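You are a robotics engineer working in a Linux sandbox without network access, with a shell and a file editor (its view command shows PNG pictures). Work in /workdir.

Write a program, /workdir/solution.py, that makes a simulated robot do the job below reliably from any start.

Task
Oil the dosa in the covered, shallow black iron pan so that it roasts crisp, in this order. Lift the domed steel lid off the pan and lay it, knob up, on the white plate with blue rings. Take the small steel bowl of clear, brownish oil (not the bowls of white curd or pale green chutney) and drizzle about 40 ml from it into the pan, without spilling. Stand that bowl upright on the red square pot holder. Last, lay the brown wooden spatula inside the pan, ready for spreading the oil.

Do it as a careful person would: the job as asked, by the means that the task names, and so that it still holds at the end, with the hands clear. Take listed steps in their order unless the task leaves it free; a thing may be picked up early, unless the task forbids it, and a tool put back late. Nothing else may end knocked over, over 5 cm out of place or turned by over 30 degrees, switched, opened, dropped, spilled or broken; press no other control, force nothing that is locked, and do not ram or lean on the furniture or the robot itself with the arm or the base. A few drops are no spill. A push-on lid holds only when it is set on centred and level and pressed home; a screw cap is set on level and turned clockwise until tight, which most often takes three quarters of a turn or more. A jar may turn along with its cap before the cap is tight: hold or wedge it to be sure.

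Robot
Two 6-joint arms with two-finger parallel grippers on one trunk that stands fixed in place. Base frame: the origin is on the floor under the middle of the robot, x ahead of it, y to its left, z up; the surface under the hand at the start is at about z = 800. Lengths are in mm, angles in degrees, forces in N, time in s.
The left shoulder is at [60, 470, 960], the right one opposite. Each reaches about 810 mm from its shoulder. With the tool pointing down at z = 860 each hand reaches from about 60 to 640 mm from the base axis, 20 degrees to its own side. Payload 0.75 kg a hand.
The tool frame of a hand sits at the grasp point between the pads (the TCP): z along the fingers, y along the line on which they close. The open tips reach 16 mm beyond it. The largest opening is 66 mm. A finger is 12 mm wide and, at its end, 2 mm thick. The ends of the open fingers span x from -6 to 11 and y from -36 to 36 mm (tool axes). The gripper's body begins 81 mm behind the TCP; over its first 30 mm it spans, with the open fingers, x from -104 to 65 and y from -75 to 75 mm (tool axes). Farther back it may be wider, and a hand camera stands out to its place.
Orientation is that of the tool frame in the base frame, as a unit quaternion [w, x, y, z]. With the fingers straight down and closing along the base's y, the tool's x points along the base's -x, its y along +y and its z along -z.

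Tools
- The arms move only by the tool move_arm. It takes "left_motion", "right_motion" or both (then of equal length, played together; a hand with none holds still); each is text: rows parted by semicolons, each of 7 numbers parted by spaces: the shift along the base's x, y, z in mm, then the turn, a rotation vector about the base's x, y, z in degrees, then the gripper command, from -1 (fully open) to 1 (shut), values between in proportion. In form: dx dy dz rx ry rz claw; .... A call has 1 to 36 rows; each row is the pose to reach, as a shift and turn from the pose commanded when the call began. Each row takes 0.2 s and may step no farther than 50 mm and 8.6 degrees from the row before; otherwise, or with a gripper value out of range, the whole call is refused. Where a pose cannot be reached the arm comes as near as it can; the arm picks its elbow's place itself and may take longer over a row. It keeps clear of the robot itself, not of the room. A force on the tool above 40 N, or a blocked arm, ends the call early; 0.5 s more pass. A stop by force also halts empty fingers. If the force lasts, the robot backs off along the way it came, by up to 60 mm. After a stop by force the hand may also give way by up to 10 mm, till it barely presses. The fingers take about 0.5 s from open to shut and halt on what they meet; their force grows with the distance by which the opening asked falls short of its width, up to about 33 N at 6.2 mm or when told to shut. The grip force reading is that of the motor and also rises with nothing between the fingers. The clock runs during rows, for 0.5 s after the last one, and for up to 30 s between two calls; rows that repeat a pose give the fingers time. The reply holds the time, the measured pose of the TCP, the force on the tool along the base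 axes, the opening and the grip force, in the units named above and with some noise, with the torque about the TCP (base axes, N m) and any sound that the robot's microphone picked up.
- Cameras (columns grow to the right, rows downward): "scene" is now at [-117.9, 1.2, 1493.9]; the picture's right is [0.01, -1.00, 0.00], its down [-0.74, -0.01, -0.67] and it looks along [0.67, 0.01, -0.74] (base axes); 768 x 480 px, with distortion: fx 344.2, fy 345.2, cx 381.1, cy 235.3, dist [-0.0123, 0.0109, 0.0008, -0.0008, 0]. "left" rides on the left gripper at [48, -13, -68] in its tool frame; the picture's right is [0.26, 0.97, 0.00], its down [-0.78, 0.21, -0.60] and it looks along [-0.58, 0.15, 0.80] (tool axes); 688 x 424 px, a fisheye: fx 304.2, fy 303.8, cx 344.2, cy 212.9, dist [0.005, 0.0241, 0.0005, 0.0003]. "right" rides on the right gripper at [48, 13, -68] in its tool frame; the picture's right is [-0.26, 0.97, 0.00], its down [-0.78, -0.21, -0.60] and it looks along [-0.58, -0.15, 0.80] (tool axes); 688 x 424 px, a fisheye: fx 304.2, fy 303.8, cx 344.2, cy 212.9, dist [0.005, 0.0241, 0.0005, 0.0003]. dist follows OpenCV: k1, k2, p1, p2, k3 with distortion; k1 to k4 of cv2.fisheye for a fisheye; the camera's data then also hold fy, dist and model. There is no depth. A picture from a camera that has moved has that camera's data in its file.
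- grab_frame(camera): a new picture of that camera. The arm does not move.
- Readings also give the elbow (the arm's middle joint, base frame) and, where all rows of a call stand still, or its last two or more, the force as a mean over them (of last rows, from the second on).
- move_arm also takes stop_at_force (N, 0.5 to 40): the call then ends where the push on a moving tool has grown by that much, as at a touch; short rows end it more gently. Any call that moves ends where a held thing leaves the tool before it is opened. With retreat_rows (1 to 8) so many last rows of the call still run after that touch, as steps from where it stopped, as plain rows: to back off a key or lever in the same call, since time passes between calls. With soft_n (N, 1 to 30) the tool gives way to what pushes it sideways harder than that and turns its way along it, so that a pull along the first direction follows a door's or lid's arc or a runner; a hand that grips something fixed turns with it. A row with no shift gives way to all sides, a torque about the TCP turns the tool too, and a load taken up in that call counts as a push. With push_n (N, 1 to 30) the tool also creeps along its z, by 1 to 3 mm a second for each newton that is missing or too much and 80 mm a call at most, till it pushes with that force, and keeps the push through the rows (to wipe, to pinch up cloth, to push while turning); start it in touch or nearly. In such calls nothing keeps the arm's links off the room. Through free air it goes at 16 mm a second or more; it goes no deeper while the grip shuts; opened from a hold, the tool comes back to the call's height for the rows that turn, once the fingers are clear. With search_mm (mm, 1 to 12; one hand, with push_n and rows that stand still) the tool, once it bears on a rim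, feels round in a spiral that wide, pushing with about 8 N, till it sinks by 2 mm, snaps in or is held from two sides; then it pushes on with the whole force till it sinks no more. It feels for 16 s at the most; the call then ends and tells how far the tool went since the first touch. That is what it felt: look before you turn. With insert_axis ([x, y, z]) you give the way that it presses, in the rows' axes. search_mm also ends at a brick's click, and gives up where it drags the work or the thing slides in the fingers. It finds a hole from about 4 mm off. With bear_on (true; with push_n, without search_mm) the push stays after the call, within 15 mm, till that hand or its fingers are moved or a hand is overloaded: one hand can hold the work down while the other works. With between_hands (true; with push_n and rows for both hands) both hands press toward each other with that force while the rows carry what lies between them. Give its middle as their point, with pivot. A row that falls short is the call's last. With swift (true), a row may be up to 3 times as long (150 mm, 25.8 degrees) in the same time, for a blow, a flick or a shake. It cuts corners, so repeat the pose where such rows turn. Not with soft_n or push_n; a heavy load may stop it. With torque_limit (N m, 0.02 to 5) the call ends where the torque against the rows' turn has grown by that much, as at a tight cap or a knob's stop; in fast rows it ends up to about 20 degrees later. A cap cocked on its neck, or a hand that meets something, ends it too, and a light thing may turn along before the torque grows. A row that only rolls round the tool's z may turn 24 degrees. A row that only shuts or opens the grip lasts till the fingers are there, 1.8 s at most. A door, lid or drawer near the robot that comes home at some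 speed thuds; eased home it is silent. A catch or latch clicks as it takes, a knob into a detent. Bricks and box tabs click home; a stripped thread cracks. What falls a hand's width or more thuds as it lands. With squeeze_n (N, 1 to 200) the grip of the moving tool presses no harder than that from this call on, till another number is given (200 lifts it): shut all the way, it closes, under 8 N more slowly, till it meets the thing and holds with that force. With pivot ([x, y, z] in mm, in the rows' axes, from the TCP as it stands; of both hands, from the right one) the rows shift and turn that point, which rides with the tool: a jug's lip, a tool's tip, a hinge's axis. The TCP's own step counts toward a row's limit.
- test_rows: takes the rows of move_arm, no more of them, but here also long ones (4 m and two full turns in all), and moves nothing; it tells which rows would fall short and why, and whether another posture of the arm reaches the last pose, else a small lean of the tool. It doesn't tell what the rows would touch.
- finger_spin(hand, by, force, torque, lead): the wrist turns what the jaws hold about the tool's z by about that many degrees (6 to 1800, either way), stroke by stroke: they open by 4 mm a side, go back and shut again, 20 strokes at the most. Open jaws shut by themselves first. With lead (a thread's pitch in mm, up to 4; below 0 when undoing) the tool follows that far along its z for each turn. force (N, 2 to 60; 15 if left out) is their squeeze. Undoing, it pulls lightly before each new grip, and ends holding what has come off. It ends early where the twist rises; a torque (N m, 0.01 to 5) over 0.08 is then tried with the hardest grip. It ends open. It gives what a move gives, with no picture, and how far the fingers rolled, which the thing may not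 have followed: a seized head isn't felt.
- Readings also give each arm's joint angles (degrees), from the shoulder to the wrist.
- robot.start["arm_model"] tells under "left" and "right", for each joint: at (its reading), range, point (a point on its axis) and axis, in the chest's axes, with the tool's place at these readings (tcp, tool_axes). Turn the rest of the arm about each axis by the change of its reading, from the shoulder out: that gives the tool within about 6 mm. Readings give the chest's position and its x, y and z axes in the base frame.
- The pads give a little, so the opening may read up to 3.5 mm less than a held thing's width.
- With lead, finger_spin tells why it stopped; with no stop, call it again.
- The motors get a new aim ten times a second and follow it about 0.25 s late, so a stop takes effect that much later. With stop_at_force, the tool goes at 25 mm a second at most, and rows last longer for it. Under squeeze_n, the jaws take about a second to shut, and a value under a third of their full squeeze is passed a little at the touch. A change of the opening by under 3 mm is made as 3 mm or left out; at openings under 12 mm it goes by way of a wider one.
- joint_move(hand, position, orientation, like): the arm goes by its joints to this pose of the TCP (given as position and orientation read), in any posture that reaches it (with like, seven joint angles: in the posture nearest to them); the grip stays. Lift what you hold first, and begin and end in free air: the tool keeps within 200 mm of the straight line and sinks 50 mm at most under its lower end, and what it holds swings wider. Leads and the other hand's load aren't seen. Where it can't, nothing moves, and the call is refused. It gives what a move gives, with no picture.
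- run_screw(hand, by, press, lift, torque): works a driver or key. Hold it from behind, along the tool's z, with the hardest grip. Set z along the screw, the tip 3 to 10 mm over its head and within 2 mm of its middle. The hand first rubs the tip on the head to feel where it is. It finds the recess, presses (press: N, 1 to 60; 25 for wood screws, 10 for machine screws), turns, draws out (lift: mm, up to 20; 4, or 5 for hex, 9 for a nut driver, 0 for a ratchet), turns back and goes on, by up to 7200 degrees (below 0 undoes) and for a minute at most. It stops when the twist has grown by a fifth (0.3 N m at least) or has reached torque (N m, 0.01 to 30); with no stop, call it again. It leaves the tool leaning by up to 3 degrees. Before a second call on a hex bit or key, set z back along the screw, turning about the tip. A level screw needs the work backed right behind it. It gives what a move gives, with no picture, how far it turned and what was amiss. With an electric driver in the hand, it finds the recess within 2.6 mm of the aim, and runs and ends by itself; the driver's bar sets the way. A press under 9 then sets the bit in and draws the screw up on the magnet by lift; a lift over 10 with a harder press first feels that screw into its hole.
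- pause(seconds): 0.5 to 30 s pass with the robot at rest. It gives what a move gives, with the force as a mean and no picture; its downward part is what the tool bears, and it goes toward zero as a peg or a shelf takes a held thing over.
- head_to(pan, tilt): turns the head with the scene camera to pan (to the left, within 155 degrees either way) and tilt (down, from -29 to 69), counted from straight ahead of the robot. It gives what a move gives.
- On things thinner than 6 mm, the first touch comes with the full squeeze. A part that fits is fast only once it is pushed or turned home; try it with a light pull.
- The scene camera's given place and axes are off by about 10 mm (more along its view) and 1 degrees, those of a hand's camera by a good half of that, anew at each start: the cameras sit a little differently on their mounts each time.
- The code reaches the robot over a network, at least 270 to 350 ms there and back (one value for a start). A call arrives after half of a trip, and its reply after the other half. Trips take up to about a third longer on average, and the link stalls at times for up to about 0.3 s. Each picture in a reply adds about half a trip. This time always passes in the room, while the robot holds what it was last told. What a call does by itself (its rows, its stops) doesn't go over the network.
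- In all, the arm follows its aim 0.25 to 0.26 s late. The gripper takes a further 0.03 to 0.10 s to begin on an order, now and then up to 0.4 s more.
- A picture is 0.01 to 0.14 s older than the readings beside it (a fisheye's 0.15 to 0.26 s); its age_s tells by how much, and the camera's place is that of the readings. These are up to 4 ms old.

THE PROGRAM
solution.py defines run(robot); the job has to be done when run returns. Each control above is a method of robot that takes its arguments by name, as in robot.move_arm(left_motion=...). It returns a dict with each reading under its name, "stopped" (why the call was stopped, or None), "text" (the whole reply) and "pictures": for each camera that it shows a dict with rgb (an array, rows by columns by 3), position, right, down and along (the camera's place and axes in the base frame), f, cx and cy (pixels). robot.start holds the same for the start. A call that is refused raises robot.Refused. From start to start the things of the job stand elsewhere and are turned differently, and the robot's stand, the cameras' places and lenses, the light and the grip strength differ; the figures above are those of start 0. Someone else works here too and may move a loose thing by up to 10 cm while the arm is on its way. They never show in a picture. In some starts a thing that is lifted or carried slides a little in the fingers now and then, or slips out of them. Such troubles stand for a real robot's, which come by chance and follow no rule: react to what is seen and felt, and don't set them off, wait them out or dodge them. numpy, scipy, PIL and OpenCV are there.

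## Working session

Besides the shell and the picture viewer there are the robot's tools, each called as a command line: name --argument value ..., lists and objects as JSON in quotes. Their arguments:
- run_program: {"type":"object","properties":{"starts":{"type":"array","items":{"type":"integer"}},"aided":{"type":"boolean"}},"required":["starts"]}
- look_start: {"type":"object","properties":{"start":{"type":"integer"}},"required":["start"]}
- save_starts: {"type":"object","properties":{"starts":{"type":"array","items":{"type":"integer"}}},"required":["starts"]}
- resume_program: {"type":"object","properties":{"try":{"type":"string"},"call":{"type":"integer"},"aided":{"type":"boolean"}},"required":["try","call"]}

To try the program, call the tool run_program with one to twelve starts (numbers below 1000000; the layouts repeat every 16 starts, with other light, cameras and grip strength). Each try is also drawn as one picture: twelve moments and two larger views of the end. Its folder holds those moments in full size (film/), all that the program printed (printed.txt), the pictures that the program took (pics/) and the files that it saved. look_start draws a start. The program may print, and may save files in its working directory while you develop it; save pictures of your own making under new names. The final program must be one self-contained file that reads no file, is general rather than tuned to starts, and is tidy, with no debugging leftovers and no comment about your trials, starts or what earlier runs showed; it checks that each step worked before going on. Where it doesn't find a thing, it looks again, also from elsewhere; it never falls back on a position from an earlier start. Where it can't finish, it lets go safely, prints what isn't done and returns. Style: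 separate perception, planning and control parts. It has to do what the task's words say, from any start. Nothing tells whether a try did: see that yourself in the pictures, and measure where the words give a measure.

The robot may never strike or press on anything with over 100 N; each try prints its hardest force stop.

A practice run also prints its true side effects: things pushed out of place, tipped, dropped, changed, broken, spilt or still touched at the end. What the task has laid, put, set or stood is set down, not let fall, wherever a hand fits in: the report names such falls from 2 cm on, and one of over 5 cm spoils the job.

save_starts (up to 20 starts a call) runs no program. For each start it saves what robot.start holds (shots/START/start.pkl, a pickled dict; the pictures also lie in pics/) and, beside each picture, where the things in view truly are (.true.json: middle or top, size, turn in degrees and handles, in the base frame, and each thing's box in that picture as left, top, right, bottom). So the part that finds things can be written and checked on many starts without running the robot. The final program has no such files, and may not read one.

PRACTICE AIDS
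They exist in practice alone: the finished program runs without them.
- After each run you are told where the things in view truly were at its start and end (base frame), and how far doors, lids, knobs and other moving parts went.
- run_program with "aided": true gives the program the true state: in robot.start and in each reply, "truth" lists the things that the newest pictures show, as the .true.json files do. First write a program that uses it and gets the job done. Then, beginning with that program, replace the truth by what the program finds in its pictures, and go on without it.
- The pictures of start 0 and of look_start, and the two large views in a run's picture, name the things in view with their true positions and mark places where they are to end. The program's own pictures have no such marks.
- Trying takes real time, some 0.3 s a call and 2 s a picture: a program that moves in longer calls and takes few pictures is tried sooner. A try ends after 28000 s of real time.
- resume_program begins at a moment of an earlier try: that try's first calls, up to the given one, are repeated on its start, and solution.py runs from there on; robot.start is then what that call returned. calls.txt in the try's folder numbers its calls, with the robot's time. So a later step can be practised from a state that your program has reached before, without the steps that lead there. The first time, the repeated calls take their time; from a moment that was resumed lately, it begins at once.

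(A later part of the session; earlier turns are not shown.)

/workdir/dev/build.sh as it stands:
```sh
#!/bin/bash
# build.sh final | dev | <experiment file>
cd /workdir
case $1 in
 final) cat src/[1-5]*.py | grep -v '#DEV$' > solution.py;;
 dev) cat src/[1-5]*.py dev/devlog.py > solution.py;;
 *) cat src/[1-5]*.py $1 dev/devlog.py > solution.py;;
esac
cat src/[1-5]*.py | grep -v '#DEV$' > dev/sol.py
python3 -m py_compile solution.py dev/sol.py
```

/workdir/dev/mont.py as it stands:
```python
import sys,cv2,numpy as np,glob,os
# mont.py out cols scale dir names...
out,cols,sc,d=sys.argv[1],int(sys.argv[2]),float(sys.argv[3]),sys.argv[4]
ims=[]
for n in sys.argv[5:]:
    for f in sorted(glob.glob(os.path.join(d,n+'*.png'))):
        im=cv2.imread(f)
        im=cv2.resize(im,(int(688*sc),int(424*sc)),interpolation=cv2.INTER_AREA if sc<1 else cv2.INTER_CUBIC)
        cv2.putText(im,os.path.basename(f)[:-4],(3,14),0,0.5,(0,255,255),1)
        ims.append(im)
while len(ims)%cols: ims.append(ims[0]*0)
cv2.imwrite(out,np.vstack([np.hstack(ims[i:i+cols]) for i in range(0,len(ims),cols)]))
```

run_program --starts '[3000,3001,3002,3003,3004,3005,3006,3007,3008,3009,3010,3011]'

```text
start 3000: the program ran to its end; ended at 427 s after 202 calls; force stops 0; side effects: none; picture: runs/041_start3000/film.png
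truly, at the start (base frame, mm): steel pan lid middle [400.0, 0.0, 852.0], turned -90.0 degrees; dinner plate middle [380.0, 320.0, 812.0], turned -90.0 degrees; steel oil bowl middle [688.0, -166.0, 831.0], turned -90.0 degrees; iron dosa pan middle [400.0, 0.0, 813.0], turned -90.0 degrees; pot holder middle [444.0, -374.0, 806.0], turned 85.0 degrees; wooden spatula middle [272.0, -348.0, 807.0], turned 64.0 degrees; oil spoon middle [565.0, -200.0, 807.0], turned 82.0 degrees; right burner knob middle [588.0, 26.0, 881.0], turned to 0.0 degrees (shut 0.0, open 170.0); lid middle [722.0, -263.0, 940.0], turned -72.0 degrees; oil jar middle [722.0, -263.0, 874.0], turned -72.0 degrees; middle burner knob middle [588.0, 257.0, 881.0], turned to 0.0 degrees (shut 0.0, open 170.0); lid middle [786.0, -312.0, 913.0], turned -90.0 degrees; lid middle [765.0, -395.0, 957.0], turned 180.0 degrees
truly, at the end (base frame, mm): steel pan lid middle [385.0, 316.0, 851.0], turned -91.0 degrees; dinner plate middle [380.0, 320.0, 812.0], turned -90.0 degrees; steel oil bowl middle [462.0, -373.0, 841.0], turned -89.0 degrees; iron dosa pan middle [400.0, 0.0, 813.0], turned -90.0 degrees; pot holder middle [447.0, -374.0, 806.0], turned 85.0 degrees; wooden spatula middle [401.0, 1.0, 822.0], turned 52.0 degrees; iron turner middle [260.0, 491.0, 804.0], turned -90.0 degrees; left burner knob middle [588.0, 483.0, 881.0], turned to 0.0 degrees (shut 0.0, open 170.0); lid middle [690.0, -395.0, 1079.0], turned 180.0 degrees; paprika jar middle [690.0, -395.0, 1045.0], turned 180.0 degrees; lid middle [685.0, -395.0, 957.0], turned 180.0 degrees; dish cloth middle [303.0, -703.0, 801.0], its own corners [[224.0, -618.0, 801.0], [219.0, -777.0, 801.0], [378.0, -784.0, 801.0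], [383.0, -625.0, 801.0]], 100% lying open; middle burner knob middle [588.0, 257.0, 881.0], turned to 0.0 degrees (shut 0.0, open 170.0); cinnamon jar middle [685.0, -395.0, 923.0], turned 180.0 degrees
truly, parts that move: right burner knob turns from 0 (shut) to 170 (open) degrees: 0 at the start, 0 to 0 on the way, 0 at the end; middle burner knob turns from 0 (shut) to 170 (open) degrees: 0 at the start, 0 to 0 on the way, 0 at the end; left burner knob turns from 0 (shut) to 170 (open) degrees: 0 at the start, 0 to 0 on the way, 0 at the end; top right drawers drawer slides from 0 (shut) to 475 (open) mm: 0 at the start, 0 to 0 on the way, 0 at the end; right pot cupboard door turns from 0 (shut) to 108 (open) degrees: 0 at the start, 0 to 0 on the way, 0 at the end; second right drawers drawer slides from 0 (shut) to 475 (open) mm: 0 at the start, 0 to 0 on the way, 0 at the end
Done, with about 41 ml of oil in the pan.

start 3001: the program ran to its end; ended at 485 s after 224 calls; force stops 0; side effects: none; picture: runs/041_start3001/film.png
truly, at the start (base frame, mm): steel pan lid middle [400.0, 0.0, 852.0], turned -90.0 degrees; dinner plate middle [380.0, 320.0, 812.0], turned -90.0 degrees; steel oil bowl middle [688.0, -166.0, 831.0], turned -90.0 degrees; iron dosa pan middle [400.0, 0.0, 813.0], turned -90.0 degrees; pot holder middle [413.0, -335.0, 806.0], turned -101.0 degrees; wooden spatula middle [280.0, -329.0, 807.0], turned -90.0 degrees; right burner knob middle [588.0, 25.0, 881.0], turned to 0.0 degrees (shut 0.0, open 170.0); middle burner knob middle [588.0, 257.0, 881.0], turned to 0.0 degrees (shut 0.0, open 170.0); oil spoon middle [565.0, -200.0, 807.0], turned 82.0 degrees
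truly, at the end (base frame, mm): steel pan lid middle [385.0, 325.0, 851.0], turned -91.0 degrees; dinner plate middle [381.0, 321.0, 812.0], turned -90.0 degrees; steel oil bowl middle [408.0, -325.0, 841.0], turned -75.0 degrees; iron dosa pan middle [400.0, 0.0, 813.0], turned -90.0 degrees; pot holder middle [415.0, -335.0, 806.0], turned -101.0 degrees; wooden spatula middle [406.0, -1.0, 822.0], turned -129.0 degrees; iron turner middle [260.0, 491.0, 804.0], turned -90.0 degrees; left burner knob middle [588.0, 483.0, 881.0], turned to 0.0 degrees (shut 0.0, open 170.0); lid middle [690.0, -395.0, 1079.0], turned 180.0 degrees; paprika jar middle [690.0, -395.0, 1045.0], turned 180.0 degrees; lid middle [685.0, -395.0, 957.0], turned 180.0 degrees; dish cloth middle [303.0, -703.0, 801.0], its own corners [[224.0, -618.0, 801.0], [219.0, -777.0, 801.0], [378.0, -785.0, 801.0], [383.0, -625.0, 801.0]], 100% lying open; middle burner knob middle [588.0, 257.0, 881.0], turned to 0.0 degrees (shut 0.0, open 170.0); cinnamon jar middle [685.0, -395.0, 923.0], turned 180.0 degrees
truly, parts that move: right burner knob turns from 0 (shut) to 170 (open) degrees: 0 at the start, 0 to 0 on the way, 0 at the end; middle burner knob turns from 0 (shut) to 170 (open) degrees: 0 at the start, 0 to 0 on the way, 0 at the end; left burner knob turns from 0 (shut) to 170 (open) degrees: 0 at the start, 0 to 0 on the way, 0 at the end; top right drawers drawer slides from 0 (shut) to 475 (open) mm: 0 at the start, 0 to 0 on the way, 0 at the end
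Done, with about 43 ml of oil in the pan.

start 3002: the program ran to its end; ended at 505 s after 233 calls; force stops 1, the hardest at 40 N; side effects: none; picture: runs/041_start3002/film.png
truly, at the start (base frame, mm): steel pan lid middle [400.0, 0.0, 852.0], turned -90.0 degrees; dinner plate middle [450.0, 438.0, 812.0], turned -90.0 degrees; steel oil bowl middle [688.0, -166.0, 831.0], turned -90.0 degrees; iron dosa pan middle [400.0, 0.0, 813.0], turned -90.0 degrees; pot holder middle [402.0, -418.0, 806.0], turned -157.0 degrees; wooden spatula middle [244.0, -431.0, 807.0], turned -84.0 degrees; right burner knob middle [588.0, 25.0, 881.0], turned to 0.0 degrees (shut 0.0, open 170.0); middle burner knob middle [588.0, 257.0, 881.0], turned to 0.0 degrees (shut 0.0, open 170.0); oil spoon middle [565.0, -200.0, 807.0], turned 82.0 degrees; low pan support middle [778.0, 26.0, 925.0], turned -45.0 degrees
truly, at the end (base frame, mm): steel pan lid middle [454.0, 444.0, 851.0], turned -90.0 degrees; dinner plate middle [450.0, 438.0, 812.0], turned -90.0 degrees; steel oil bowl middle [406.0, -410.0, 841.0], turned -95.0 degrees; iron dosa pan middle [400.0, 0.0, 813.0], turned -90.0 degrees; pot holder middle [404.0, -417.0, 806.0], turned -157.0 degrees; wooden spatula middle [407.0, 8.0, 821.0], turned -131.0 degrees; iron turner middle [260.0, 491.0, 804.0], turned -90.0 degrees; left burner knob middle [588.0, 483.0, 881.0], turned to 0.0 degrees (shut 0.0, open 170.0); lid middle [690.0, -395.0, 1079.0], turned 180.0 degrees; paprika jar middle [690.0, -395.0, 1045.0], turned 180.0 degrees; lid middle [685.0, -395.0, 957.0], turned 180.0 degrees; dish cloth middle [303.0, -703.0, 801.0], its own corners [[224.0, -618.0, 801.0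], [219.0, -777.0, 801.0], [378.0, -785.0, 801.0], [383.0, -625.0, 801.0]], 100% lying open; middle burner knob middle [588.0, 257.0, 881.0], turned to 0.0 degrees (shut 0.0, open 170.0); cinnamon jar middle [685.0, -395.0, 923.0], turned 180.0 degrees
truly, parts that move: right burner knob turns from 0 (shut) to 170 (open) degrees: 0 at the start, 0 to 0 on the way, 0 at the end; middle burner knob turns from 0 (shut) to 170 (open) degrees: 0 at the start, 0 to 0 on the way, 0 at the end; left burner knob turns from 0 (shut) to 170 (open) degrees: 0 at the start, 0 to 0 on the way, 0 at the end; top right drawers drawer slides from 0 (shut) to 475 (open) mm: 0 at the start, 0 to 0 on the way, 0 at the end; second right drawers drawer slides from 0 (shut) to 475 (open) mm: 0 at the start, 0 to 0 on the way, 0 at the end
Trouble: the spatula slipped out of the fingers.
Trouble: the right arm was stopped on its way.
Done, with about 40 ml of oil in the pan.

start 3003: the program ran to its end; ended at 496 s after 229 calls; force stops 0; side effects: none; picture: runs/041_start3003/film.png
truly, at the start (base frame, mm): steel pan lid middle [400.0, 50.0, 852.0], turned -90.0 degrees; dinner plate middle [450.0, 410.0, 812.0], turned 88.0 degrees; steel oil bowl middle [688.0, -116.0, 831.0], turned -90.0 degrees; iron dosa pan middle [400.0, 50.0, 813.0], turned -90.0 degrees; pot holder middle [417.0, -275.0, 806.0], turned -117.0 degrees; wooden spatula middle [235.0, -301.0, 807.0], turned -103.0 degrees; oil spoon middle [565.0, -150.0, 807.0], turned 82.0 degrees; right burner knob middle [588.0, 76.0, 881.0], turned to 0.0 degrees (shut 0.0, open 170.0); lid middle [722.0, -213.0, 940.0], turned -72.0 degrees; middle burner knob middle [588.0, 307.0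, 881.0], turned to 0.0 degrees (shut 0.0, open 170.0); oil jar middle [722.0, -213.0, 874.0], turned -72.0 degrees
truly, at the end (base frame, mm): steel pan lid middle [454.0, 415.0, 851.0], turned -90.0 degrees; dinner plate middle [451.0, 412.0, 812.0], turned 87.0 degrees; steel oil bowl middle [404.0, -263.0, 841.0], turned -70.0 degrees; iron dosa pan middle [400.0, 50.0, 813.0], turned -90.0 degrees; pot holder middle [419.0, -275.0, 806.0], turned -117.0 degrees; wooden spatula middle [401.0, 51.0, 823.0], turned -126.0 degrees; iron turner middle [260.0, 541.0, 804.0], turned -90.0 degrees; left burner knob middle [588.0, 533.0, 881.0], turned to 0.0 degrees (shut 0.0, open 170.0); dish cloth middle [303.0, -653.0, 801.0], its own corners [[224.0, -568.0, 801.0], [219.0, -727.0, 801.0], [378.0, -734.0, 801.0], [383.0, -575.0, 801.0]], 100% lying open; lid middle [690.0, -345.0, 1079.0], turned 180.0 degrees; middle burner knob middle [588.0, 307.0, 881.0], turned to 0.0 degrees (shut 0.0, open 170.0); paprika jar middle [690.0, -345.0, 1045.0], turned 180.0 degrees; tongs middle [565.0, -595.0, 815.0], turned -90.0 degrees
truly, parts that move: right burner knob turns from 0 (shut) to 170 (open) degrees: 0 at the start, 0 to 0 on the way, 0 at the end; middle burner knob turns from 0 (shut) to 170 (open) degrees: 0 at the start, 0 to 0 on the way, 0 at the end; left burner knob turns from 0 (shut) to 170 (open) degrees: 0 at the start, 0 to 0 on the way, 0 at the end; top right drawers drawer slides from 0 (shut) to 475 (open) mm: 0 at the start, 0 to 0 on the way, 0 at the end; right pot cupboard door turns from 0 (shut) to 108 (open) degrees: 0 at the start, 0 to 0 on the way, 0 at the end; second right drawers drawer slides from 0 (shut) to 475 (open) mm: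 0 at the start, 0 to 0 on the way, 0 at the end
Done, with about 42 ml of oil in the pan.

start 3004: the program ran to its end; ended at 483 s after 226 calls; force stops 0; side effects: none; picture: runs/041_start3004/film.png
truly, at the start (base frame, mm): steel pan lid middle [400.0, 0.0, 852.0], turned -90.0 degrees; dinner plate middle [380.0, 320.0, 812.0], turned -90.0 degrees; steel oil bowl middle [688.0, -166.0, 831.0], turned -90.0 degrees; iron dosa pan middle [400.0, 0.0, 813.0], turned -90.0 degrees; pot holder middle [440.0, -300.0, 806.0], turned -90.0 degrees; wooden spatula middle [269.0, -364.0, 807.0], turned -72.0 degrees; right burner knob middle [588.0, 25.0, 881.0], turned to 0.0 degrees (shut 0.0, open 170.0); middle burner knob middle [588.0, 257.0, 881.0], turned to 0.0 degrees (shut 0.0, open 170.0); oil spoon middle [565.0, -200.0, 807.0], turned 82.0 degrees
truly, at the end (base frame, mm): steel pan lid middle [387.0, 320.0, 851.0], turned -90.0 degrees; dinner plate middle [380.0, 321.0, 812.0], turned -91.0 degrees; steel oil bowl middle [431.0, -296.0, 841.0], turned -71.0 degrees; iron dosa pan middle [400.0, 0.0, 813.0], turned -90.0 degrees; pot holder middle [443.0, -299.0, 806.0], turned -90.0 degrees; wooden spatula middle [401.0, 3.0, 823.0], turned -123.0 degrees; iron turner middle [260.0, 491.0, 804.0], turned -90.0 degrees; left burner knob middle [588.0, 483.0, 881.0], turned to 0.0 degrees (shut 0.0, open 170.0); lid middle [690.0, -395.0, 1079.0], turned 180.0 degrees; paprika jar middle [690.0, -395.0, 1045.0], turned 180.0 degrees; dish cloth middle [303.0, -703.0, 801.0], its own corners [[224.0, -618.0, 801.0], [219.0, -777.0, 801.0], [378.0, -785.0, 801.0], [383.0, -625.0, 801.0]], 100% lying open; lid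 middle [685.0, -395.0, 957.0], turned 180.0 degrees; middle burner knob middle [588.0, 257.0, 881.0], turned to 0.0 degrees (shut 0.0, open 170.0); cinnamon jar middle [685.0, -395.0, 923.0], turned 180.0 degrees
truly, parts that move: right burner knob turns from 0 (shut) to 170 (open) degrees: 0 at the start, 0 to 0 on the way, 0 at the end; middle burner knob turns from 0 (shut) to 170 (open) degrees: 0 at the start, 0 to 0 on the way, 0 at the end; left burner knob turns from 0 (shut) to 170 (open) degrees: 0 at the start, 0 to 0 on the way, 0 at the end; top right drawers drawer slides from 0 (shut) to 475 (open) mm: 0 at the start, 0 to 0 on the way, 0 at the end; second right drawers drawer slides from 0 (shut) to 475 (open) mm: 0 at the start, 0 to 0 on the way, 0 at the end
Done, with about 40 ml of oil in the pan.

start 3005: the program ran to its end; ended at 591 s after 278 calls; force stops 0; side effects: none; picture: runs/041_start3005/film.png
truly, at the start (base frame, mm): steel pan lid middle [400.0, 50.0, 852.0], turned -90.0 degrees; dinner plate middle [380.0, 370.0, 812.0], turned -90.0 degrees; steel oil bowl middle [688.0, -116.0, 831.0], turned -90.0 degrees; iron dosa pan middle [400.0, 50.0, 813.0], turned -90.0 degrees; pot holder middle [419.0, -252.0, 806.0], turned -150.0 degrees; wooden spatula middle [236.0, -394.0, 807.0], turned 75.0 degrees; right burner knob middle [588.0, 76.0, 881.0], turned to 0.0 degrees (shut 0.0, open 170.0); middle burner knob middle [588.0, 307.0, 881.0], turned to 0.0 degrees (shut 0.0, open 170.0); oil spoon middle [565.0, -150.0, 807.0], turned 82.0 degrees
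truly, at the end (base frame, mm): steel pan lid middle [380.0, 371.0, 851.0], turned -90.0 degrees; dinner plate middle [380.0, 370.0, 812.0], turned -90.0 degrees; steel oil bowl middle [411.0, -238.0, 841.0], turned -66.0 degrees; iron dosa pan middle [400.0, 50.0, 813.0], turned -90.0 degrees; pot holder middle [418.0, -253.0, 806.0], turned -149.0 degrees; wooden spatula middle [236.0, -394.0, 807.0], turned 75.0 degrees; iron turner middle [260.0, 541.0, 804.0], turned -90.0 degrees; dish cloth middle [303.0, -653.0, 801.0], its own corners [[224.0, -568.0, 801.0], [219.0, -727.0, 801.0], [378.0, -734.0, 801.0], [383.0, -575.0, 801.0]], 100% lying open; left burner knob middle [588.0, 533.0, 881.0], turned to 0.0 degrees (shut 0.0, open 170.0); lid middle [690.0, -345.0, 1079.0], turned 180.0 degrees; paprika jar middle [690.0, -345.0, 1045.0], turned 180.0 degrees; middle burner knob middle [588.0, 307.0, 881.0], turned to 0.0 degrees (shut 0.0, open 170.0); tongs middle [565.0, -595.0, 815.0], turned -90.0 degrees; lid middle [685.0, -345.0, 957.0], turned 180.0 degrees; cinnamon jar middle [685.0, -345.0, 923.0], turned 180.0 degrees; chilli middle [450.0, -750.0, 810.0], turned -80.0 degrees
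truly, parts that move: right burner knob turns from 0 (shut) to 170 (open) degrees: 0 at the start, 0 to 0 on the way, 0 at the end; middle burner knob turns from 0 (shut) to 170 (open) degrees: 0 at the start, 0 to 0 on the way, 0 at the end; left burner knob turns from 0 (shut) to 170 (open) degrees: 0 at the start, 0 to 0 on the way, 0 at the end; top right drawers drawer slides from 0 (shut) to 475 (open) mm: 0 at the start, 0 to 0 on the way, 0 at the end; second right drawers drawer slides from 0 (shut) to 475 (open) mm: 0 at the start, 0 to 0 on the way, 0 at the end; right pot cupboard door turns from 0 (shut) to 108 (open) degrees: 0 at the start, 0 to 0 on the way, 0 at the end
Trouble: the fingers missed the spatula.
Trouble: the fingers missed the spatula.
Trouble: the fingers missed the spatula.
Trouble: the fingers missed the spatula.
Trouble: the fingers missed the spatula.
Trouble: the fingers missed the spatula.
Not done: lay the spatula in the pan

start 3006: the program ran to its end; ended at 434 s after 198 calls; force stops 0; side effects: none; picture: runs/041_start3006/film.png
truly, at the start (base frame, mm): steel pan lid middle [400.0, -50.0, 852.0], turned -90.0 degrees; dinner plate middle [380.0, 270.0, 812.0], turned -90.0 degrees; steel oil bowl middle [688.0, -216.0, 831.0], turned -90.0 degrees; iron dosa pan middle [400.0, -50.0, 813.0], turned -90.0 degrees; pot holder middle [437.0, -429.0, 806.0], turned 163.0 degrees; wooden spatula middle [256.0, -470.0, 807.0], turned 66.0 degrees; right burner knob middle [588.0, -25.0, 881.0], turned to 0.0 degrees (shut 0.0, open 170.0); middle burner knob middle [588.0, 207.0, 881.0], turned to 0.0 degrees (shut 0.0, open 170.0); oil spoon middle [565.0, -250.0, 807.0], turned 82.0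 degrees; low pan support middle [778.0, -24.0, 925.0], turned -45.0 degrees; burner head middle [778.0, -24.0, 913.0], turned -90.0 degrees; drip tray middle [778.0, -24.0, 905.0], turned -70.0 degrees
truly, at the end (base frame, mm): steel pan lid middle [390.0, 272.0, 851.0], turned -90.0 degrees; dinner plate middle [380.0, 270.0, 812.0], turned -90.0 degrees; steel oil bowl middle [446.0, -422.0, 841.0], turned -96.0 degrees; iron dosa pan middle [400.0, -50.0, 813.0], turned -90.0 degrees; pot holder middle [439.0, -429.0, 806.0], turned 164.0 degrees; wooden spatula middle [407.0, -48.0, 823.0], turned 50.0 degrees; iron turner middle [260.0, 441.0, 804.0], turned -90.0 degrees; left burner knob middle [588.0, 433.0, 881.0], turned to 0.0 degrees (shut 0.0, open 170.0); lid middle [690.0, -445.0, 1079.0], turned 180.0 degrees; paprika jar middle [690.0, -445.0, 1045.0], turned 180.0 degrees; lid middle [685.0, -445.0, 957.0], turned 180.0 degrees; cinnamon jar middle [685.0, -445.0, 923.0], turned 180.0 degrees
truly, parts that move: right burner knob turns from 0 (shut) to 170 (open) degrees: 0 at the start, 0 to 0 on the way, 0 at the end; middle burner knob turns from 0 (shut) to 170 (open) degrees: 0 at the start, 0 to 0 on the way, 0 at the end; left burner knob turns from 0 (shut) to 170 (open) degrees: 0 at the start, 0 to 0 on the way, 0 at the end; top right drawers drawer slides from 0 (shut) to 475 (open) mm: 0 at the start, 0 to 0 on the way, 0 at the end; second right drawers drawer slides from 0 (shut) to 475 (open) mm: 0 at the start, 0 to 0 on the way, 0 at the end; right pot cupboard door turns from 0 (shut) to 108 (open) degrees: 0 at the start, 0 to 0 on the way, 0 at the end
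Done, with about 38 ml of oil in the pan.

start 3007: the program ran to its end; ended at 476 s after 220 calls; force stops 0; side effects: none; picture: runs/041_start3007/film.png
truly, at the start (base frame, mm): steel pan lid middle [400.0, 50.0, 852.0], turned -90.0 degrees; dinner plate middle [380.0, 370.0, 812.0], turned -90.0 degrees; steel oil bowl middle [688.0, -116.0, 831.0], turned -90.0 degrees; iron dosa pan middle [400.0, 50.0, 813.0], turned -90.0 degrees; pot holder middle [392.0, -246.0, 806.0], turned 156.0 degrees; wooden spatula middle [226.0, -210.0, 807.0], turned 96.0 degrees; right burner knob middle [588.0, 76.0, 881.0], turned to 0.0 degrees (shut 0.0, open 170.0); middle burner knob middle [588.0, 307.0, 881.0], turned to 0.0 degrees (shut 0.0, open 170.0); oil spoon middle [565.0, -150.0, 807.0], turned 82.0 degrees
truly, at the end (base frame, mm): steel pan lid middle [373.0, 373.0, 851.0], turned -89.0 degrees; dinner plate middle [380.0, 370.0, 812.0], turned -90.0 degrees; steel oil bowl middle [390.0, -224.0, 841.0], turned -62.0 degrees; iron dosa pan middle [400.0, 50.0, 813.0], turned -90.0 degrees; pot holder middle [394.0, -245.0, 806.0], turned 156.0 degrees; wooden spatula middle [398.0, 50.0, 822.0], turned 52.0 degrees; iron turner middle [260.0, 541.0, 804.0], turned -90.0 degrees; left burner knob middle [588.0, 533.0, 881.0], turned to 0.0 degrees (shut 0.0, open 170.0); dish cloth middle [303.0, -653.0, 801.0], its own corners [[224.0, -568.0, 801.0], [219.0, -727.0, 801.0], [378.0, -734.0, 801.0], [383.0, -575.0, 801.0]], 100% lying open; middle burner knob middle [588.0, 307.0, 881.0], turned to 0.0 degrees (shut 0.0, open 170.0); tongs middle [565.0, -595.0, 815.0], turned -90.0 degrees
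truly, parts that move: right burner knob turns from 0 (shut) to 170 (open) degrees: 0 at the start, 0 to 0 on the way, 0 at the end; middle burner knob turns from 0 (shut) to 170 (open) degrees: 0 at the start, 0 to 0 on the way, 0 at the end; left burner knob turns from 0 (shut) to 170 (open) degrees: 0 at the start, 0 to 0 on the way, 0 at the end; top right drawers drawer slides from 0 (shut) to 475 (open) mm: 0 at the start, 0 to 0 on the way, 0 at the end; right pot cupboard door turns from 0 (shut) to 108 (open) degrees: 0 at the start, 0 to 0 on the way, 0 at the end; second right drawers drawer slides from 0 (shut) to 475 (open) mm: 0 at the start, 0 to 0 on the way, 0 at the end
Trouble: the spatula is not where it was seen.
Done, with about 42 ml of oil in the pan.

start 3008: the program ran to its end; ended at 583 s after 278 calls; force stops 3, the hardest at 40 N; side effects: none; picture: runs/041_start3008/film.png
truly, at the start (base frame, mm): steel pan lid middle [450.0, 50.0, 852.0], turned -90.0 degrees; dinner plate middle [430.0, 370.0, 812.0], turned -90.0 degrees; steel oil bowl middle [738.0, -116.0, 831.0], turned -90.0 degrees; iron dosa pan middle [450.0, 50.0, 813.0], turned -90.0 degrees; pot holder middle [478.0, -285.0, 806.0], turned 89.0 degrees; wooden spatula middle [303.0, -297.0, 807.0], turned -121.0 degrees; right burner knob middle [638.0, 76.0, 881.0], turned to 0.0 degrees (shut 0.0, open 170.0); middle burner knob middle [638.0, 307.0, 881.0], turned to 0.0 degrees (shut 0.0, open 170.0); oil spoon middle [615.0, -150.0, 807.0], turned 82.0 degrees
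truly, at the end (base frame, mm): steel pan lid middle [432.0, 370.0, 851.0], turned -90.0 degrees; dinner plate middle [430.0, 370.0, 812.0], turned -90.0 degrees; steel oil bowl middle [497.0, -284.0, 841.0], turned -79.0 degrees; iron dosa pan middle [450.0, 50.0, 813.0], turned -90.0 degrees; pot holder middle [480.0, -285.0, 806.0], turned 89.0 degrees; wooden spatula middle [455.0, 49.0, 823.0], turned -126.0 degrees; iron turner middle [310.0, 541.0, 804.0], turned -90.0 degrees; dish cloth middle [353.0, -653.0, 801.0], its own corners [[274.0, -568.0, 801.0], [269.0, -727.0, 801.0], [428.0, -734.0, 801.0], [433.0, -575.0, 801.0]], 100% lying open; left burner knob middle [638.0, 533.0, 881.0], turned to 0.0 degrees (shut 0.0, open 170.0); middle burner knob middle [638.0, 307.0, 881.0], turned to 0.0 degrees (shut 0.0, open 170.0)
truly, parts that move: right burner knob turns from 0 (shut) to 170 (open) degrees: 0 at the start, 0 to 0 on the way, 0 at the end; middle burner knob turns from 0 (shut) to 170 (open) degrees: 0 at the start, 0 to 0 on the way, 0 at the end; left burner knob turns from 0 (shut) to 170 (open) degrees: 0 at the start, 0 to 0 on the way, 0 at the end; left pot cupboard door turns from 0 (shut) to 108 (open) degrees: 0 at the start, 0 to 0 on the way, 0 at the end; spice rack drawer slides from 0 (shut) to 70 (open) mm: 0 at the start, 0 to 0 on the way, 0 at the end; top right drawers drawer slides from 0 (shut) to 475 (open) mm: 0 at the start, 0 to 0 on the way, 0 at the end; right pot cupboard door turns from 0 (shut) to 108 (open) degrees: 0 at the start, 0 to 0 on the way, 0 at the end; second right drawers drawer slides from 0 (shut) to 475 (open) mm: 0 at the start, 0 to 0 on the way, 0 at the end
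Done, with about 42 ml of oil in the pan.

start 3009: the program ran to its end; ended at 461 s after 208 calls; force stops 0; side effects: none; picture: runs/041_start3009/film.png
truly, at the start (base frame, mm): steel pan lid middle [400.0, -50.0, 852.0], turned -90.0 degrees; dinner plate middle [380.0, 270.0, 812.0], turned -90.0 degrees; steel oil bowl middle [688.0, -216.0, 831.0], turned -90.0 degrees; iron dosa pan middle [400.0, -50.0, 813.0], turned -90.0 degrees; pot holder middle [411.0, -423.0, 806.0], turned -96.0 degrees; wooden spatula middle [234.0, -386.0, 807.0], turned 90.0 degrees; right burner knob middle [588.0, -25.0, 881.0], turned to 0.0 degrees (shut 0.0, open 170.0); lid middle [721.0, -313.0, 940.0], turned -72.0 degrees; middle burner knob middle [588.0, 207.0, 881.0], turned to 0.0 degrees (shut 0.0, open 170.0); oil spoon middle [565.0, -250.0, 807.0], turned 82.0 degrees; black pepper jar middle [780.0, -445.0, 1045.0], turned 180.0 degrees; oil jar middle [721.0, -313.0, 874.0], turned -72.0 degrees; turmeric jar middle [765.0, -445.0, 923.0], turned 180.0 degrees; spice rack middle [778.0, -443.0, 951.0], turned -90.0 degrees; lid middle [786.0, -363.0, 913.0], turned -90.0 degrees; salt jar middle [786.0, -363.0, 860.0], turned -90.0 degrees
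truly, at the end (base frame, mm): steel pan lid middle [380.0, 272.0, 851.0], turned -92.0 degrees; dinner plate middle [380.0, 270.0, 812.0], turned -90.0 degrees; steel oil bowl middle [401.0, -417.0, 841.0], turned -98.0 degrees; iron dosa pan middle [400.0, -50.0, 813.0], turned -90.0 degrees; pot holder middle [412.0, -423.0, 806.0], turned -96.0 degrees; wooden spatula middle [403.0, -48.0, 822.0], turned 51.0 degrees; iron turner middle [260.0, 441.0, 804.0], turned -90.0 degrees; left burner knob middle [588.0, 433.0, 881.0], turned to 0.0 degrees (shut 0.0, open 170.0); lid middle [690.0, -445.0, 1079.0], turned 180.0 degrees; paprika jar middle [690.0, -445.0, 1045.0], turned 180.0 degrees; lid middle [685.0, -445.0, 957.0], turned 180.0 degrees; cinnamon jar middle [685.0, -445.0, 923.0], turned 180.0 degrees; dish cloth middle [303.0, -753.0, 801.0], its own corners [[224.0, -668.0, 801.0], [219.0, -827.0, 801.0], [378.0, -835.0, 801.0], [383.0, -675.0, 801.0]], 100% lying open
truly, parts that move: right burner knob turns from 0 (shut) to 170 (open) degrees: 0 at the start, 0 to 0 on the way, 0 at the end; middle burner knob turns from 0 (shut) to 170 (open) degrees: 0 at the start, 0 to 0 on the way, 0 at the end; left burner knob turns from 0 (shut) to 170 (open) degrees: 0 at the start, 0 to 0 on the way, 0 at the end; top right drawers drawer slides from 0 (shut) to 475 (open) mm: 0 at the start, 0 to 0 on the way, 0 at the end
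Done, with about 42 ml of oil in the pan.

start 3010: the program ran to its end; ended at 482 s after 223 calls; force stops 1, the hardest at 40 N; side effects: none; picture: runs/041_start3010/film.png
truly, at the start (base frame, mm): steel pan lid middle [450.0, 0.0, 852.0], turned -90.0 degrees; dinner plate middle [495.0, 400.0, 812.0], turned -93.0 degrees; steel oil bowl middle [738.0, -166.0, 831.0], turned -90.0 degrees; iron dosa pan middle [450.0, 0.0, 813.0], turned -90.0 degrees; pot holder middle [471.0, -303.0, 806.0], turned 54.0 degrees; wooden spatula middle [298.0, -419.0, 807.0], turned -72.0 degrees; right burner knob middle [638.0, 26.0, 881.0], turned to 0.0 degrees (shut 0.0, open 170.0); middle burner knob middle [638.0, 257.0, 881.0], turned to 0.0 degrees (shut 0.0, open 170.0); oil spoon middle [615.0, -200.0, 807.0], turned 82.0 degrees
truly, at the end (base frame, mm): steel pan lid middle [496.0, 398.0, 851.0], turned -90.0 degrees; dinner plate middle [496.0, 401.0, 812.0], turned -93.0 degrees; steel oil bowl middle [487.0, -305.0, 841.0], turned -75.0 degrees; iron dosa pan middle [450.0, 0.0, 813.0], turned -90.0 degrees; pot holder middle [473.0, -303.0, 806.0], turned 54.0 degrees; wooden spatula middle [460.0, 4.0, 821.0], turned -132.0 degrees; iron turner middle [310.0, 491.0, 804.0], turned -90.0 degrees; left burner knob middle [638.0, 483.0, 881.0], turned to 0.0 degrees (shut 0.0, open 170.0); dish cloth middle [353.0, -703.0, 801.0], its own corners [[274.0, -618.0, 801.0], [269.0, -777.0, 801.0], [428.0, -784.0, 801.0], [433.0, -625.0, 801.0]], 100% lying open; lid middle [740.0, -395.0, 1079.0], turned 180.0 degrees; paprika jar middle [740.0, -395.0, 1045.0], turned 180.0 degrees
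truly, parts that move: right burner knob turns from 0 (shut) to 170 (open) degrees: 0 at the start, 0 to 0 on the way, 0 at the end; middle burner knob turns from 0 (shut) to 170 (open) degrees: 0 at the start, 0 to 0 on the way, 0 at the end; left burner knob turns from 0 (shut) to 170 (open) degrees: 0 at the start, 0 to 0 on the way, 0 at the end; left pot cupboard door turns from 0 (shut) to 108 (open) degrees: 0 at the start, 0 to 0 on the way, 0 at the end; top right drawers drawer slides from 0 (shut) to 475 (open) mm: 0 at the start, 0 to 0 on the way, 0 at the end; second right drawers drawer slides from 0 (shut) to 475 (open) mm: 0 at the start, 0 to 0 on the way, 0 at the end; right pot cupboard door turns from 0 (shut) to 108 (open) degrees: 0 at the start, 0 to 0 on the way, 0 at the end
Done, with about 38 ml of oil in the pan.

start 3011: the program ran to its end; ended at 442 s after 205 calls; force stops 0; side effects: none; picture: runs/041_start3011/film.png
truly, at the start (base frame, mm): steel pan lid middle [400.0, 0.0, 852.0], turned -90.0 degrees; dinner plate middle [380.0, 320.0, 812.0], turned -90.0 degrees; steel oil bowl middle [688.0, -166.0, 831.0], turned -90.0 degrees; iron dosa pan middle [400.0, 0.0, 813.0], turned -90.0 degrees; pot holder middle [429.0, -301.0, 806.0], turned -88.0 degrees; wooden spatula middle [266.0, -354.0, 807.0], turned -74.0 degrees; oil spoon middle [565.0, -200.0, 807.0], turned 82.0 degrees; paprika jar middle [690.0, -395.0, 1045.0], turned 180.0 degrees; lid middle [685.0, -395.0, 957.0], turned 180.0 degrees; lid middle [722.0, -263.0, 940.0], turned -72.0 degrees; cinnamon jar middle [685.0, -395.0, 923.0], turned 180.0 degrees; oil jar middle [722.0, -263.0, 874.0], turned -72.0 degrees; right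 burner knob middle [588.0, 26.0, 881.0], turned to 0.0 degrees (shut 0.0, open 170.0); lid middle [765.0, -395.0, 957.0], turned 180.0 degrees; lid middle [786.0, -312.0, 913.0], turned -90.0 degrees; black pepper jar middle [780.0, -395.0, 1045.0], turned 180.0 degrees
truly, at the end (base frame, mm): steel pan lid middle [381.0, 314.0, 851.0], turned -91.0 degrees; dinner plate middle [380.0, 320.0, 812.0], turned -90.0 degrees; steel oil bowl middle [414.0, -296.0, 841.0], turned -77.0 degrees; iron dosa pan middle [400.0, 0.0, 813.0], turned -90.0 degrees; pot holder middle [430.0, -301.0, 806.0], turned -88.0 degrees; wooden spatula middle [406.0, 0.0, 822.0], turned -129.0 degrees; iron turner middle [260.0, 491.0, 804.0], turned -90.0 degrees; left burner knob middle [588.0, 483.0, 881.0], turned to 0.0 degrees (shut 0.0, open 170.0); lid middle [690.0, -395.0, 1079.0], turned 180.0 degrees; paprika jar middle [690.0, -395.0, 1045.0], turned 180.0 degrees; dish cloth middle [303.0, -703.0, 801.0], its own corners [[224.0, -618.0, 801.0], [219.0, -777.0, 801.0], [378.0, -784.0, 801.0], [383.0, -625.0, 801.0]], 100% lying open; lid middle [685.0, -395.0, 957.0], turned 180.0 degrees; middle burner knob middle [588.0, 257.0, 881.0], turned to 0.0 degrees (shut 0.0, open 170.0); cinnamon jar middle [685.0, -395.0, 923.0], turned 180.0 degrees
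truly, parts that move: right burner knob turns from 0 (shut) to 170 (open) degrees: 0 at the start, 0 to 0 on the way, 0 at the end; left burner knob turns from 0 (shut) to 170 (open) degrees: 0 at the start, 0 to 0 on the way, 0 at the end; middle burner knob turns from 0 (shut) to 170 (open) degrees: 0 at the start, 0 to 0 on the way, 0 at the end; top right drawers drawer slides from 0 (shut) to 475 (open) mm: 0 at the start, 0 to 0 on the way, 0 at the end; second right drawers drawer slides from 0 (shut) to 475 (open) mm: 0 at the start, 0 to 0 on the way, 0 at the end
Done, with about 42 ml of oil in the pan.
```

```bash
cd /workdir && md5sum solution.py dev/final_b.py && ls runs/041_start3005 && ls runs/041_start3005/pics | tail -40 && head -c 1500 runs/041_start3005/calls.txt && echo && tail -100 runs/041_start3005/calls.txt | cut -c1-200
```

```text
521cc3771bb0c5710e9939e28d6b62f0  solution.py
521cc3771bb0c5710e9939e28d6b62f0  dev/final_b.py
calls.txt
film
film.png
pics
printed.txt
solution.py
232_scene.json
232_scene.png
233_scene.json
233_scene.png
235_right.json
235_right.png
238_right.json
238_right.png
240_right.json
240_right.png
253_scene.json
253_scene.png
254_scene.json
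254_scene.png
256_right.json
256_right.png
259_right.json
259_right.png
261_right.json
261_right.png
275_scene.json
275_scene.png
276_scene.json
276_scene.png
278_right.json
278_right.png
281_right.json
281_right.png
283_right.json
283_right.png
296_scene.json
296_scene.png
297_scene.json
297_scene.png
299_right.json
299_right.png
302_right.json
302_right.png
304_right.json
304_right.png
1 3.5 s move_arm
2 6.8 s move_arm
3 7.1 s grab_frame
4 11.5 s move_arm
5 15.2 s move_arm
6 18.6 s move_arm
7 18.9 s grab_frame
8 23.5 s move_arm
9 24.8 s head_to
10 25.1 s grab_frame
11 29.7 s grab_frame
12 31.2 s grab_frame
13 36.2 s move_arm
14 36.5 s grab_frame
15 39.7 s move_arm
16 40.0 s grab_frame
17 41.0 s grab_frame
18 44.4 s move_arm
19 45.6 s move_arm
20 47.3 s move_arm
21 49.3 s move_arm
22 50.7 s move_arm
23 52.6 s move_arm
24 54.4 s move_arm
25 56.2 s move_arm
26 58.0 s move_arm
27 59.8 s move_arm
28 61.6 s move_arm
29 63.5 s move_arm
30 64.7 s move_arm
31 65.0 s grab_frame
32 67.8 s move_arm
33 69.0 s move_arm
34 70.3 s move_arm
35 71.5 s move_arm
36 72.7 s move_arm
37 74.0 s move_arm
38 76.1 s move_arm
39 78.9 s move_arm
40 82.1 s move_arm
41 82.4 s grab_frame
42 83.7 s grab_frame
43 85.5 s grab_frame
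44 86.7 s grab_frame
45 91.6 s move_arm
46 91.9 s grab_frame
47 94.3 s move_arm
48 97.2 s move_arm
49 97.5 s grab_frame
50 100.4 s move_arm
51 100.7 s grab_frame
52 102.9 s move_arm
53 104.5 s move_arm
54 106.4 s move_arm
55 108.0 s move_arm
56 110.0 s move_arm
57 111.6 s move_arm
58 113.5 s move_arm
59 115.3 s move_arm
60 117.1 s move_arm
61 118.5 s move_arm
62 120.6 s move_arm
63 122.6 s move_arm
64 124.6 s move_arm
65 126.6 s move_arm
66 128.7 s move_arm
67 130.5 s move_arm
68 132.3 s move_arm
69 134.4 s move_arm
70 136.4 s move_arm
71 138.2 s move_arm
72 140.3 s move_arm
73 142.1 s move_arm
74 144.2 s move_arm
75 146.1 s move_arm
76 148.1 s move_arm
77 149.9 s
179 390.6 s grab_frame
180 398.6 s move_arm
181 398.9 s grab_frame
182 401.9 s move_arm
183 404.7 s move_arm
184 405.0 s grab_frame
185 408.2 s move_arm
186 408.5 s grab_frame
187 411.2 s move_arm
188 412.2 s move_arm
189 413.4 s move_arm
190 414.6 s move_arm
191 415.9 s move_arm
192 417.1 s move_arm
193 418.3 s move_arm
194 419.9 s move_arm
195 422.4 s move_arm
196 425.2 s move_arm
197 429.2 s move_arm
198 429.5 s grab_frame
199 430.4 s grab_frame
200 438.6 s move_arm
201 438.9 s grab_frame
202 442.0 s move_arm
203 444.8 s move_arm
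204 445.1 s grab_frame
205 448.4 s move_arm
206 448.7 s grab_frame
207 451.3 s move_arm
208 452.3 s move_arm
209 453.5 s move_arm
210 454.7 s move_arm
211 455.9 s move_arm
212 457.1 s move_arm
213 458.4 s move_arm
214 460.0 s move_arm
215 462.8 s move_arm
216 465.6 s move_arm
217 469.6 s move_arm
218 470.0 s grab_frame
219 470.9 s grab_frame
220 478.9 s move_arm
221 479.2 s grab_frame
222 482.3 s move_arm
223 485.1 s move_arm
224 485.4 s grab_frame
225 488.6 s move_arm
226 489.0 s grab_frame
227 491.5 s move_arm
228 492.7 s move_arm
229 493.7 s move_arm
230 494.9 s move_arm
231 496.2 s move_arm
232 497.4 s move_arm
233 498.6 s move_arm
234 499.9 s move_arm
235 501.5 s move_arm
236 504.0 s move_arm
237 506.8 s move_arm
238 510.9 s move_arm
239 511.2 s grab_frame
240 512.1 s grab_frame
241 520.1 s move_arm
242 520.4 s grab_frame
243 523.5 s move_arm
244 526.3 s move_arm
245 526.6 s grab_frame
246 529.9 s move_arm
247 530.2 s grab_frame
248 532.8 s move_arm
249 534.0 s move_arm
250 535.2 s move_arm
251 536.5 s move_arm
252 537.7 s move_arm
253 538.9 s move_arm
254 540.2 s move_arm
255 541.8 s move_arm
256 544.2 s move_arm
257 547.0 s move_arm
258 551.0 s move_arm
259 551.4 s grab_frame
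260 552.3 s grab_frame
261 560.5 s move_arm
262 560.8 s grab_frame
263 564.0 s move_arm
264 566.8 s move_arm
265 567.1 s grab_frame
266 570.2 s move_arm
267 570.6 s grab_frame
268 573.1 s move_arm
269 574.3 s move_arm
270 575.6 s move_arm
271 576.8 s move_arm
272 578.0 s move_arm
273 579.2 s move_arm
274 580.5 s move_arm
275 582.1 s move_arm
276 584.5 s move_arm
277 587.3 s move_arm
278 591.3 s move_arm
```

View /workdir/runs/041_start3005/film.png

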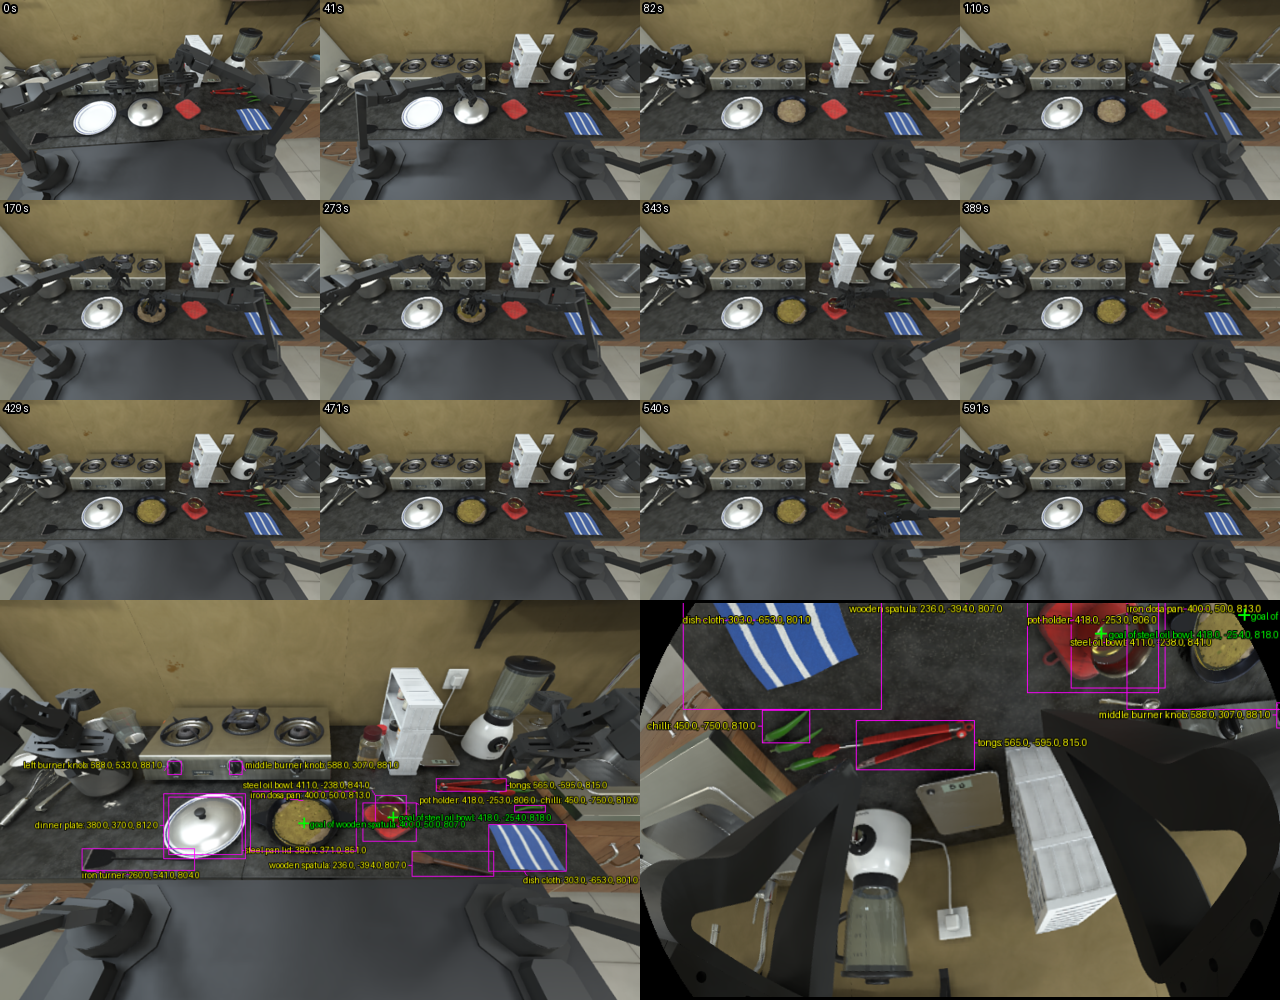

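```bash
cd /workdir && cat dev/devlog.py && sed -n 150,180p runs/041_start3005/calls.txt | tr '\n' ';' && python3 dev/mont.py /tmp/m.png 3 0.62 runs/041_start3005/pics 235_right 238_right 240_right 299_right 302_right 304_right
```

```text
# ---- development wrapper: logs every call ----
import pickle as _pk, traceback as _tb, time as _time
np.set_printoptions(precision=1, suppress=True, linewidth=200)
_LOG = open('log.txt', 'w')
def _fmt(x):
    if isinstance(x, Found): return f'<{x.centre} tilt {x.axis[:2]*57.3} sup {x.support:.2f} yaw {x.yaw:.0f}>'
    return str(round(x, 2)) if isinstance(x, (float, np.floating)) else str(x)
def log(*a):
    _LOG.write(' '.join(map(_fmt, a)) + '\n'); _LOG.flush()
WATCH = globals().get('WATCH', ['steel oil bowl', 'wooden spatula'])
LOOSE = {'steel pan lid': 856, 'dinner plate': 900, 'steel oil bowl': 834, 'iron dosa pan': 900, 'pot holder': 900, 'wooden spatula': 810, 'oil spoon': 900}
class _Spy:
    def __init__(s, robot):
        s._r = robot; s.start = robot.start; s.Refused = robot.Refused; s.n = 0; s.truth = {}; s.last = robot.start
        s._truth(robot.start)
    def _truth(s, r):
        for o in r.get('truth') or []:
            old = s.truth.get(o['name']); s.truth[o['name']] = o
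            if old and o['name'] == 'steel oil bowl' and o.get('tilt') != old.get('tilt'): log('  # TILT', s.n, o.get('tilt'))
            if old and o['name'] in LOOSE and o['centre'][2] < LOOSE[o['name']] and old['centre'][2] < LOOSE[o['name']] and np.hypot(*np.subtract(o['centre'], old['centre'])[:2]) > 6:
                log('MOVED', s.n, o['name'], old['centre'], o['centre'], old.get('yaw'), o.get('yaw'))
    def __getattr__(s, name):
        def f(**k):
            s.n += 1
            r = getattr(s._r, name)(**k); s._truth(r)
            if name == 'grab_frame':
                cam = k['camera']; p = dict(r['pictures'][cam])
                cv2.imwrite(f'v{s.n:03d}_{cam}.png', np.asarray(p.pop('rgb'))[..., ::-1])
                _pk.dump((p, {a: b for a, b in s.last.items() if a not in ('pictures', 'truth', 'text')}, r.get('truth')), open(f'v{s.n:03d}_{cam}.pkl', 'wb'))
                log(f'  #{s.n} pic {cam}', *[(o['name'][:9], o['centre'], o.get('tilt')) for o in r.get('truth') or [] if o['name'] in WATCH])
            else:
                if 'time' in r: s.last = r
                hs = [h for h in ('left', 'right') if h + '_motion' in k] or ['right']
                for h in hs:
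                    if h + '_position' not in r: log(f'  #{s.n}', name, r.get('text')); continue
                    w, x, y, z = r[h + '_orientation']; R = Rotation.from_quat([x, y, z, w]).as_matrix()
                    extra = [l for l in r['text'].split('\n') if not l.startswith(('time', 'left', 'right', 'chest', 'head'))]
                    log(f'  #{s.n}', name[:4], h[0], len(k.get(h + '_motion', '').split(';')), 't', r['time'], r[h + '_position'], 'hd %.1f lean %.1f yz %.1f' % (heading_of(R[:, 1]) - 90, angle_between(R[:, 2], -UP), np.degrees(np.arcsin(R[2, 1]))),
                        'F', r[h + '_ft_force'], 'w', r[h + '_grip_width'], r[h + '_grasp_force'], 'q', [round(v) for i, v in enumerate(r[h + '_joint angles']) if i != 2], (r['stopped'] or '')[:70], *[e for e in extra if not e.startswith('stopped')])
            return r
        return f
_real_run = run
def run(robot):
    try: _real_run(_Spy(robot))
    except Exception:
        log(_tb.format_exc()); print(_tb.format_exc().splitlines()[-1][:150])
150 334.5 s move_arm;151 335.8 s move_arm;152 337.0 s move_arm;153 338.2 s move_arm;154 339.9 s move_arm;155 342.7 s move_arm;156 346.7 s move_arm;157 347.0 s grab_frame;158 348.6 s grab_frame;159 349.6 s grab_frame;160 358.2 s move_arm;161 358.5 s grab_frame;162 362.1 s move_arm;163 364.7 s move_arm;164 365.0 s grab_frame;165 368.2 s move_arm;166 368.5 s grab_frame;167 371.1 s move_arm;168 372.4 s move_arm;169 373.6 s move_arm;170 374.8 s move_arm;171 376.0 s move_arm;172 377.2 s move_arm;173 378.4 s move_arm;174 380.1 s move_arm;175 382.5 s move_arm;176 385.3 s move_arm;177 389.4 s move_arm;178 389.7 s grab_frame;179 390.6 s grab_frame;180 398.6 s move_arm;
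```

View /tmp/m.png

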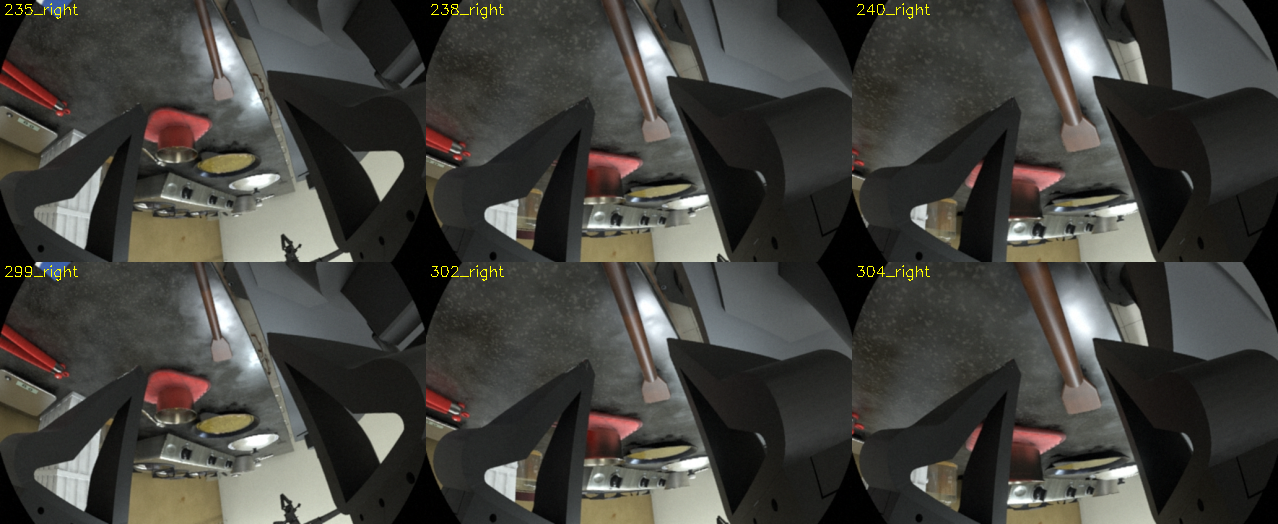

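```bash
cd /workdir && dev/build.sh dev
```

```text
(no output)
```

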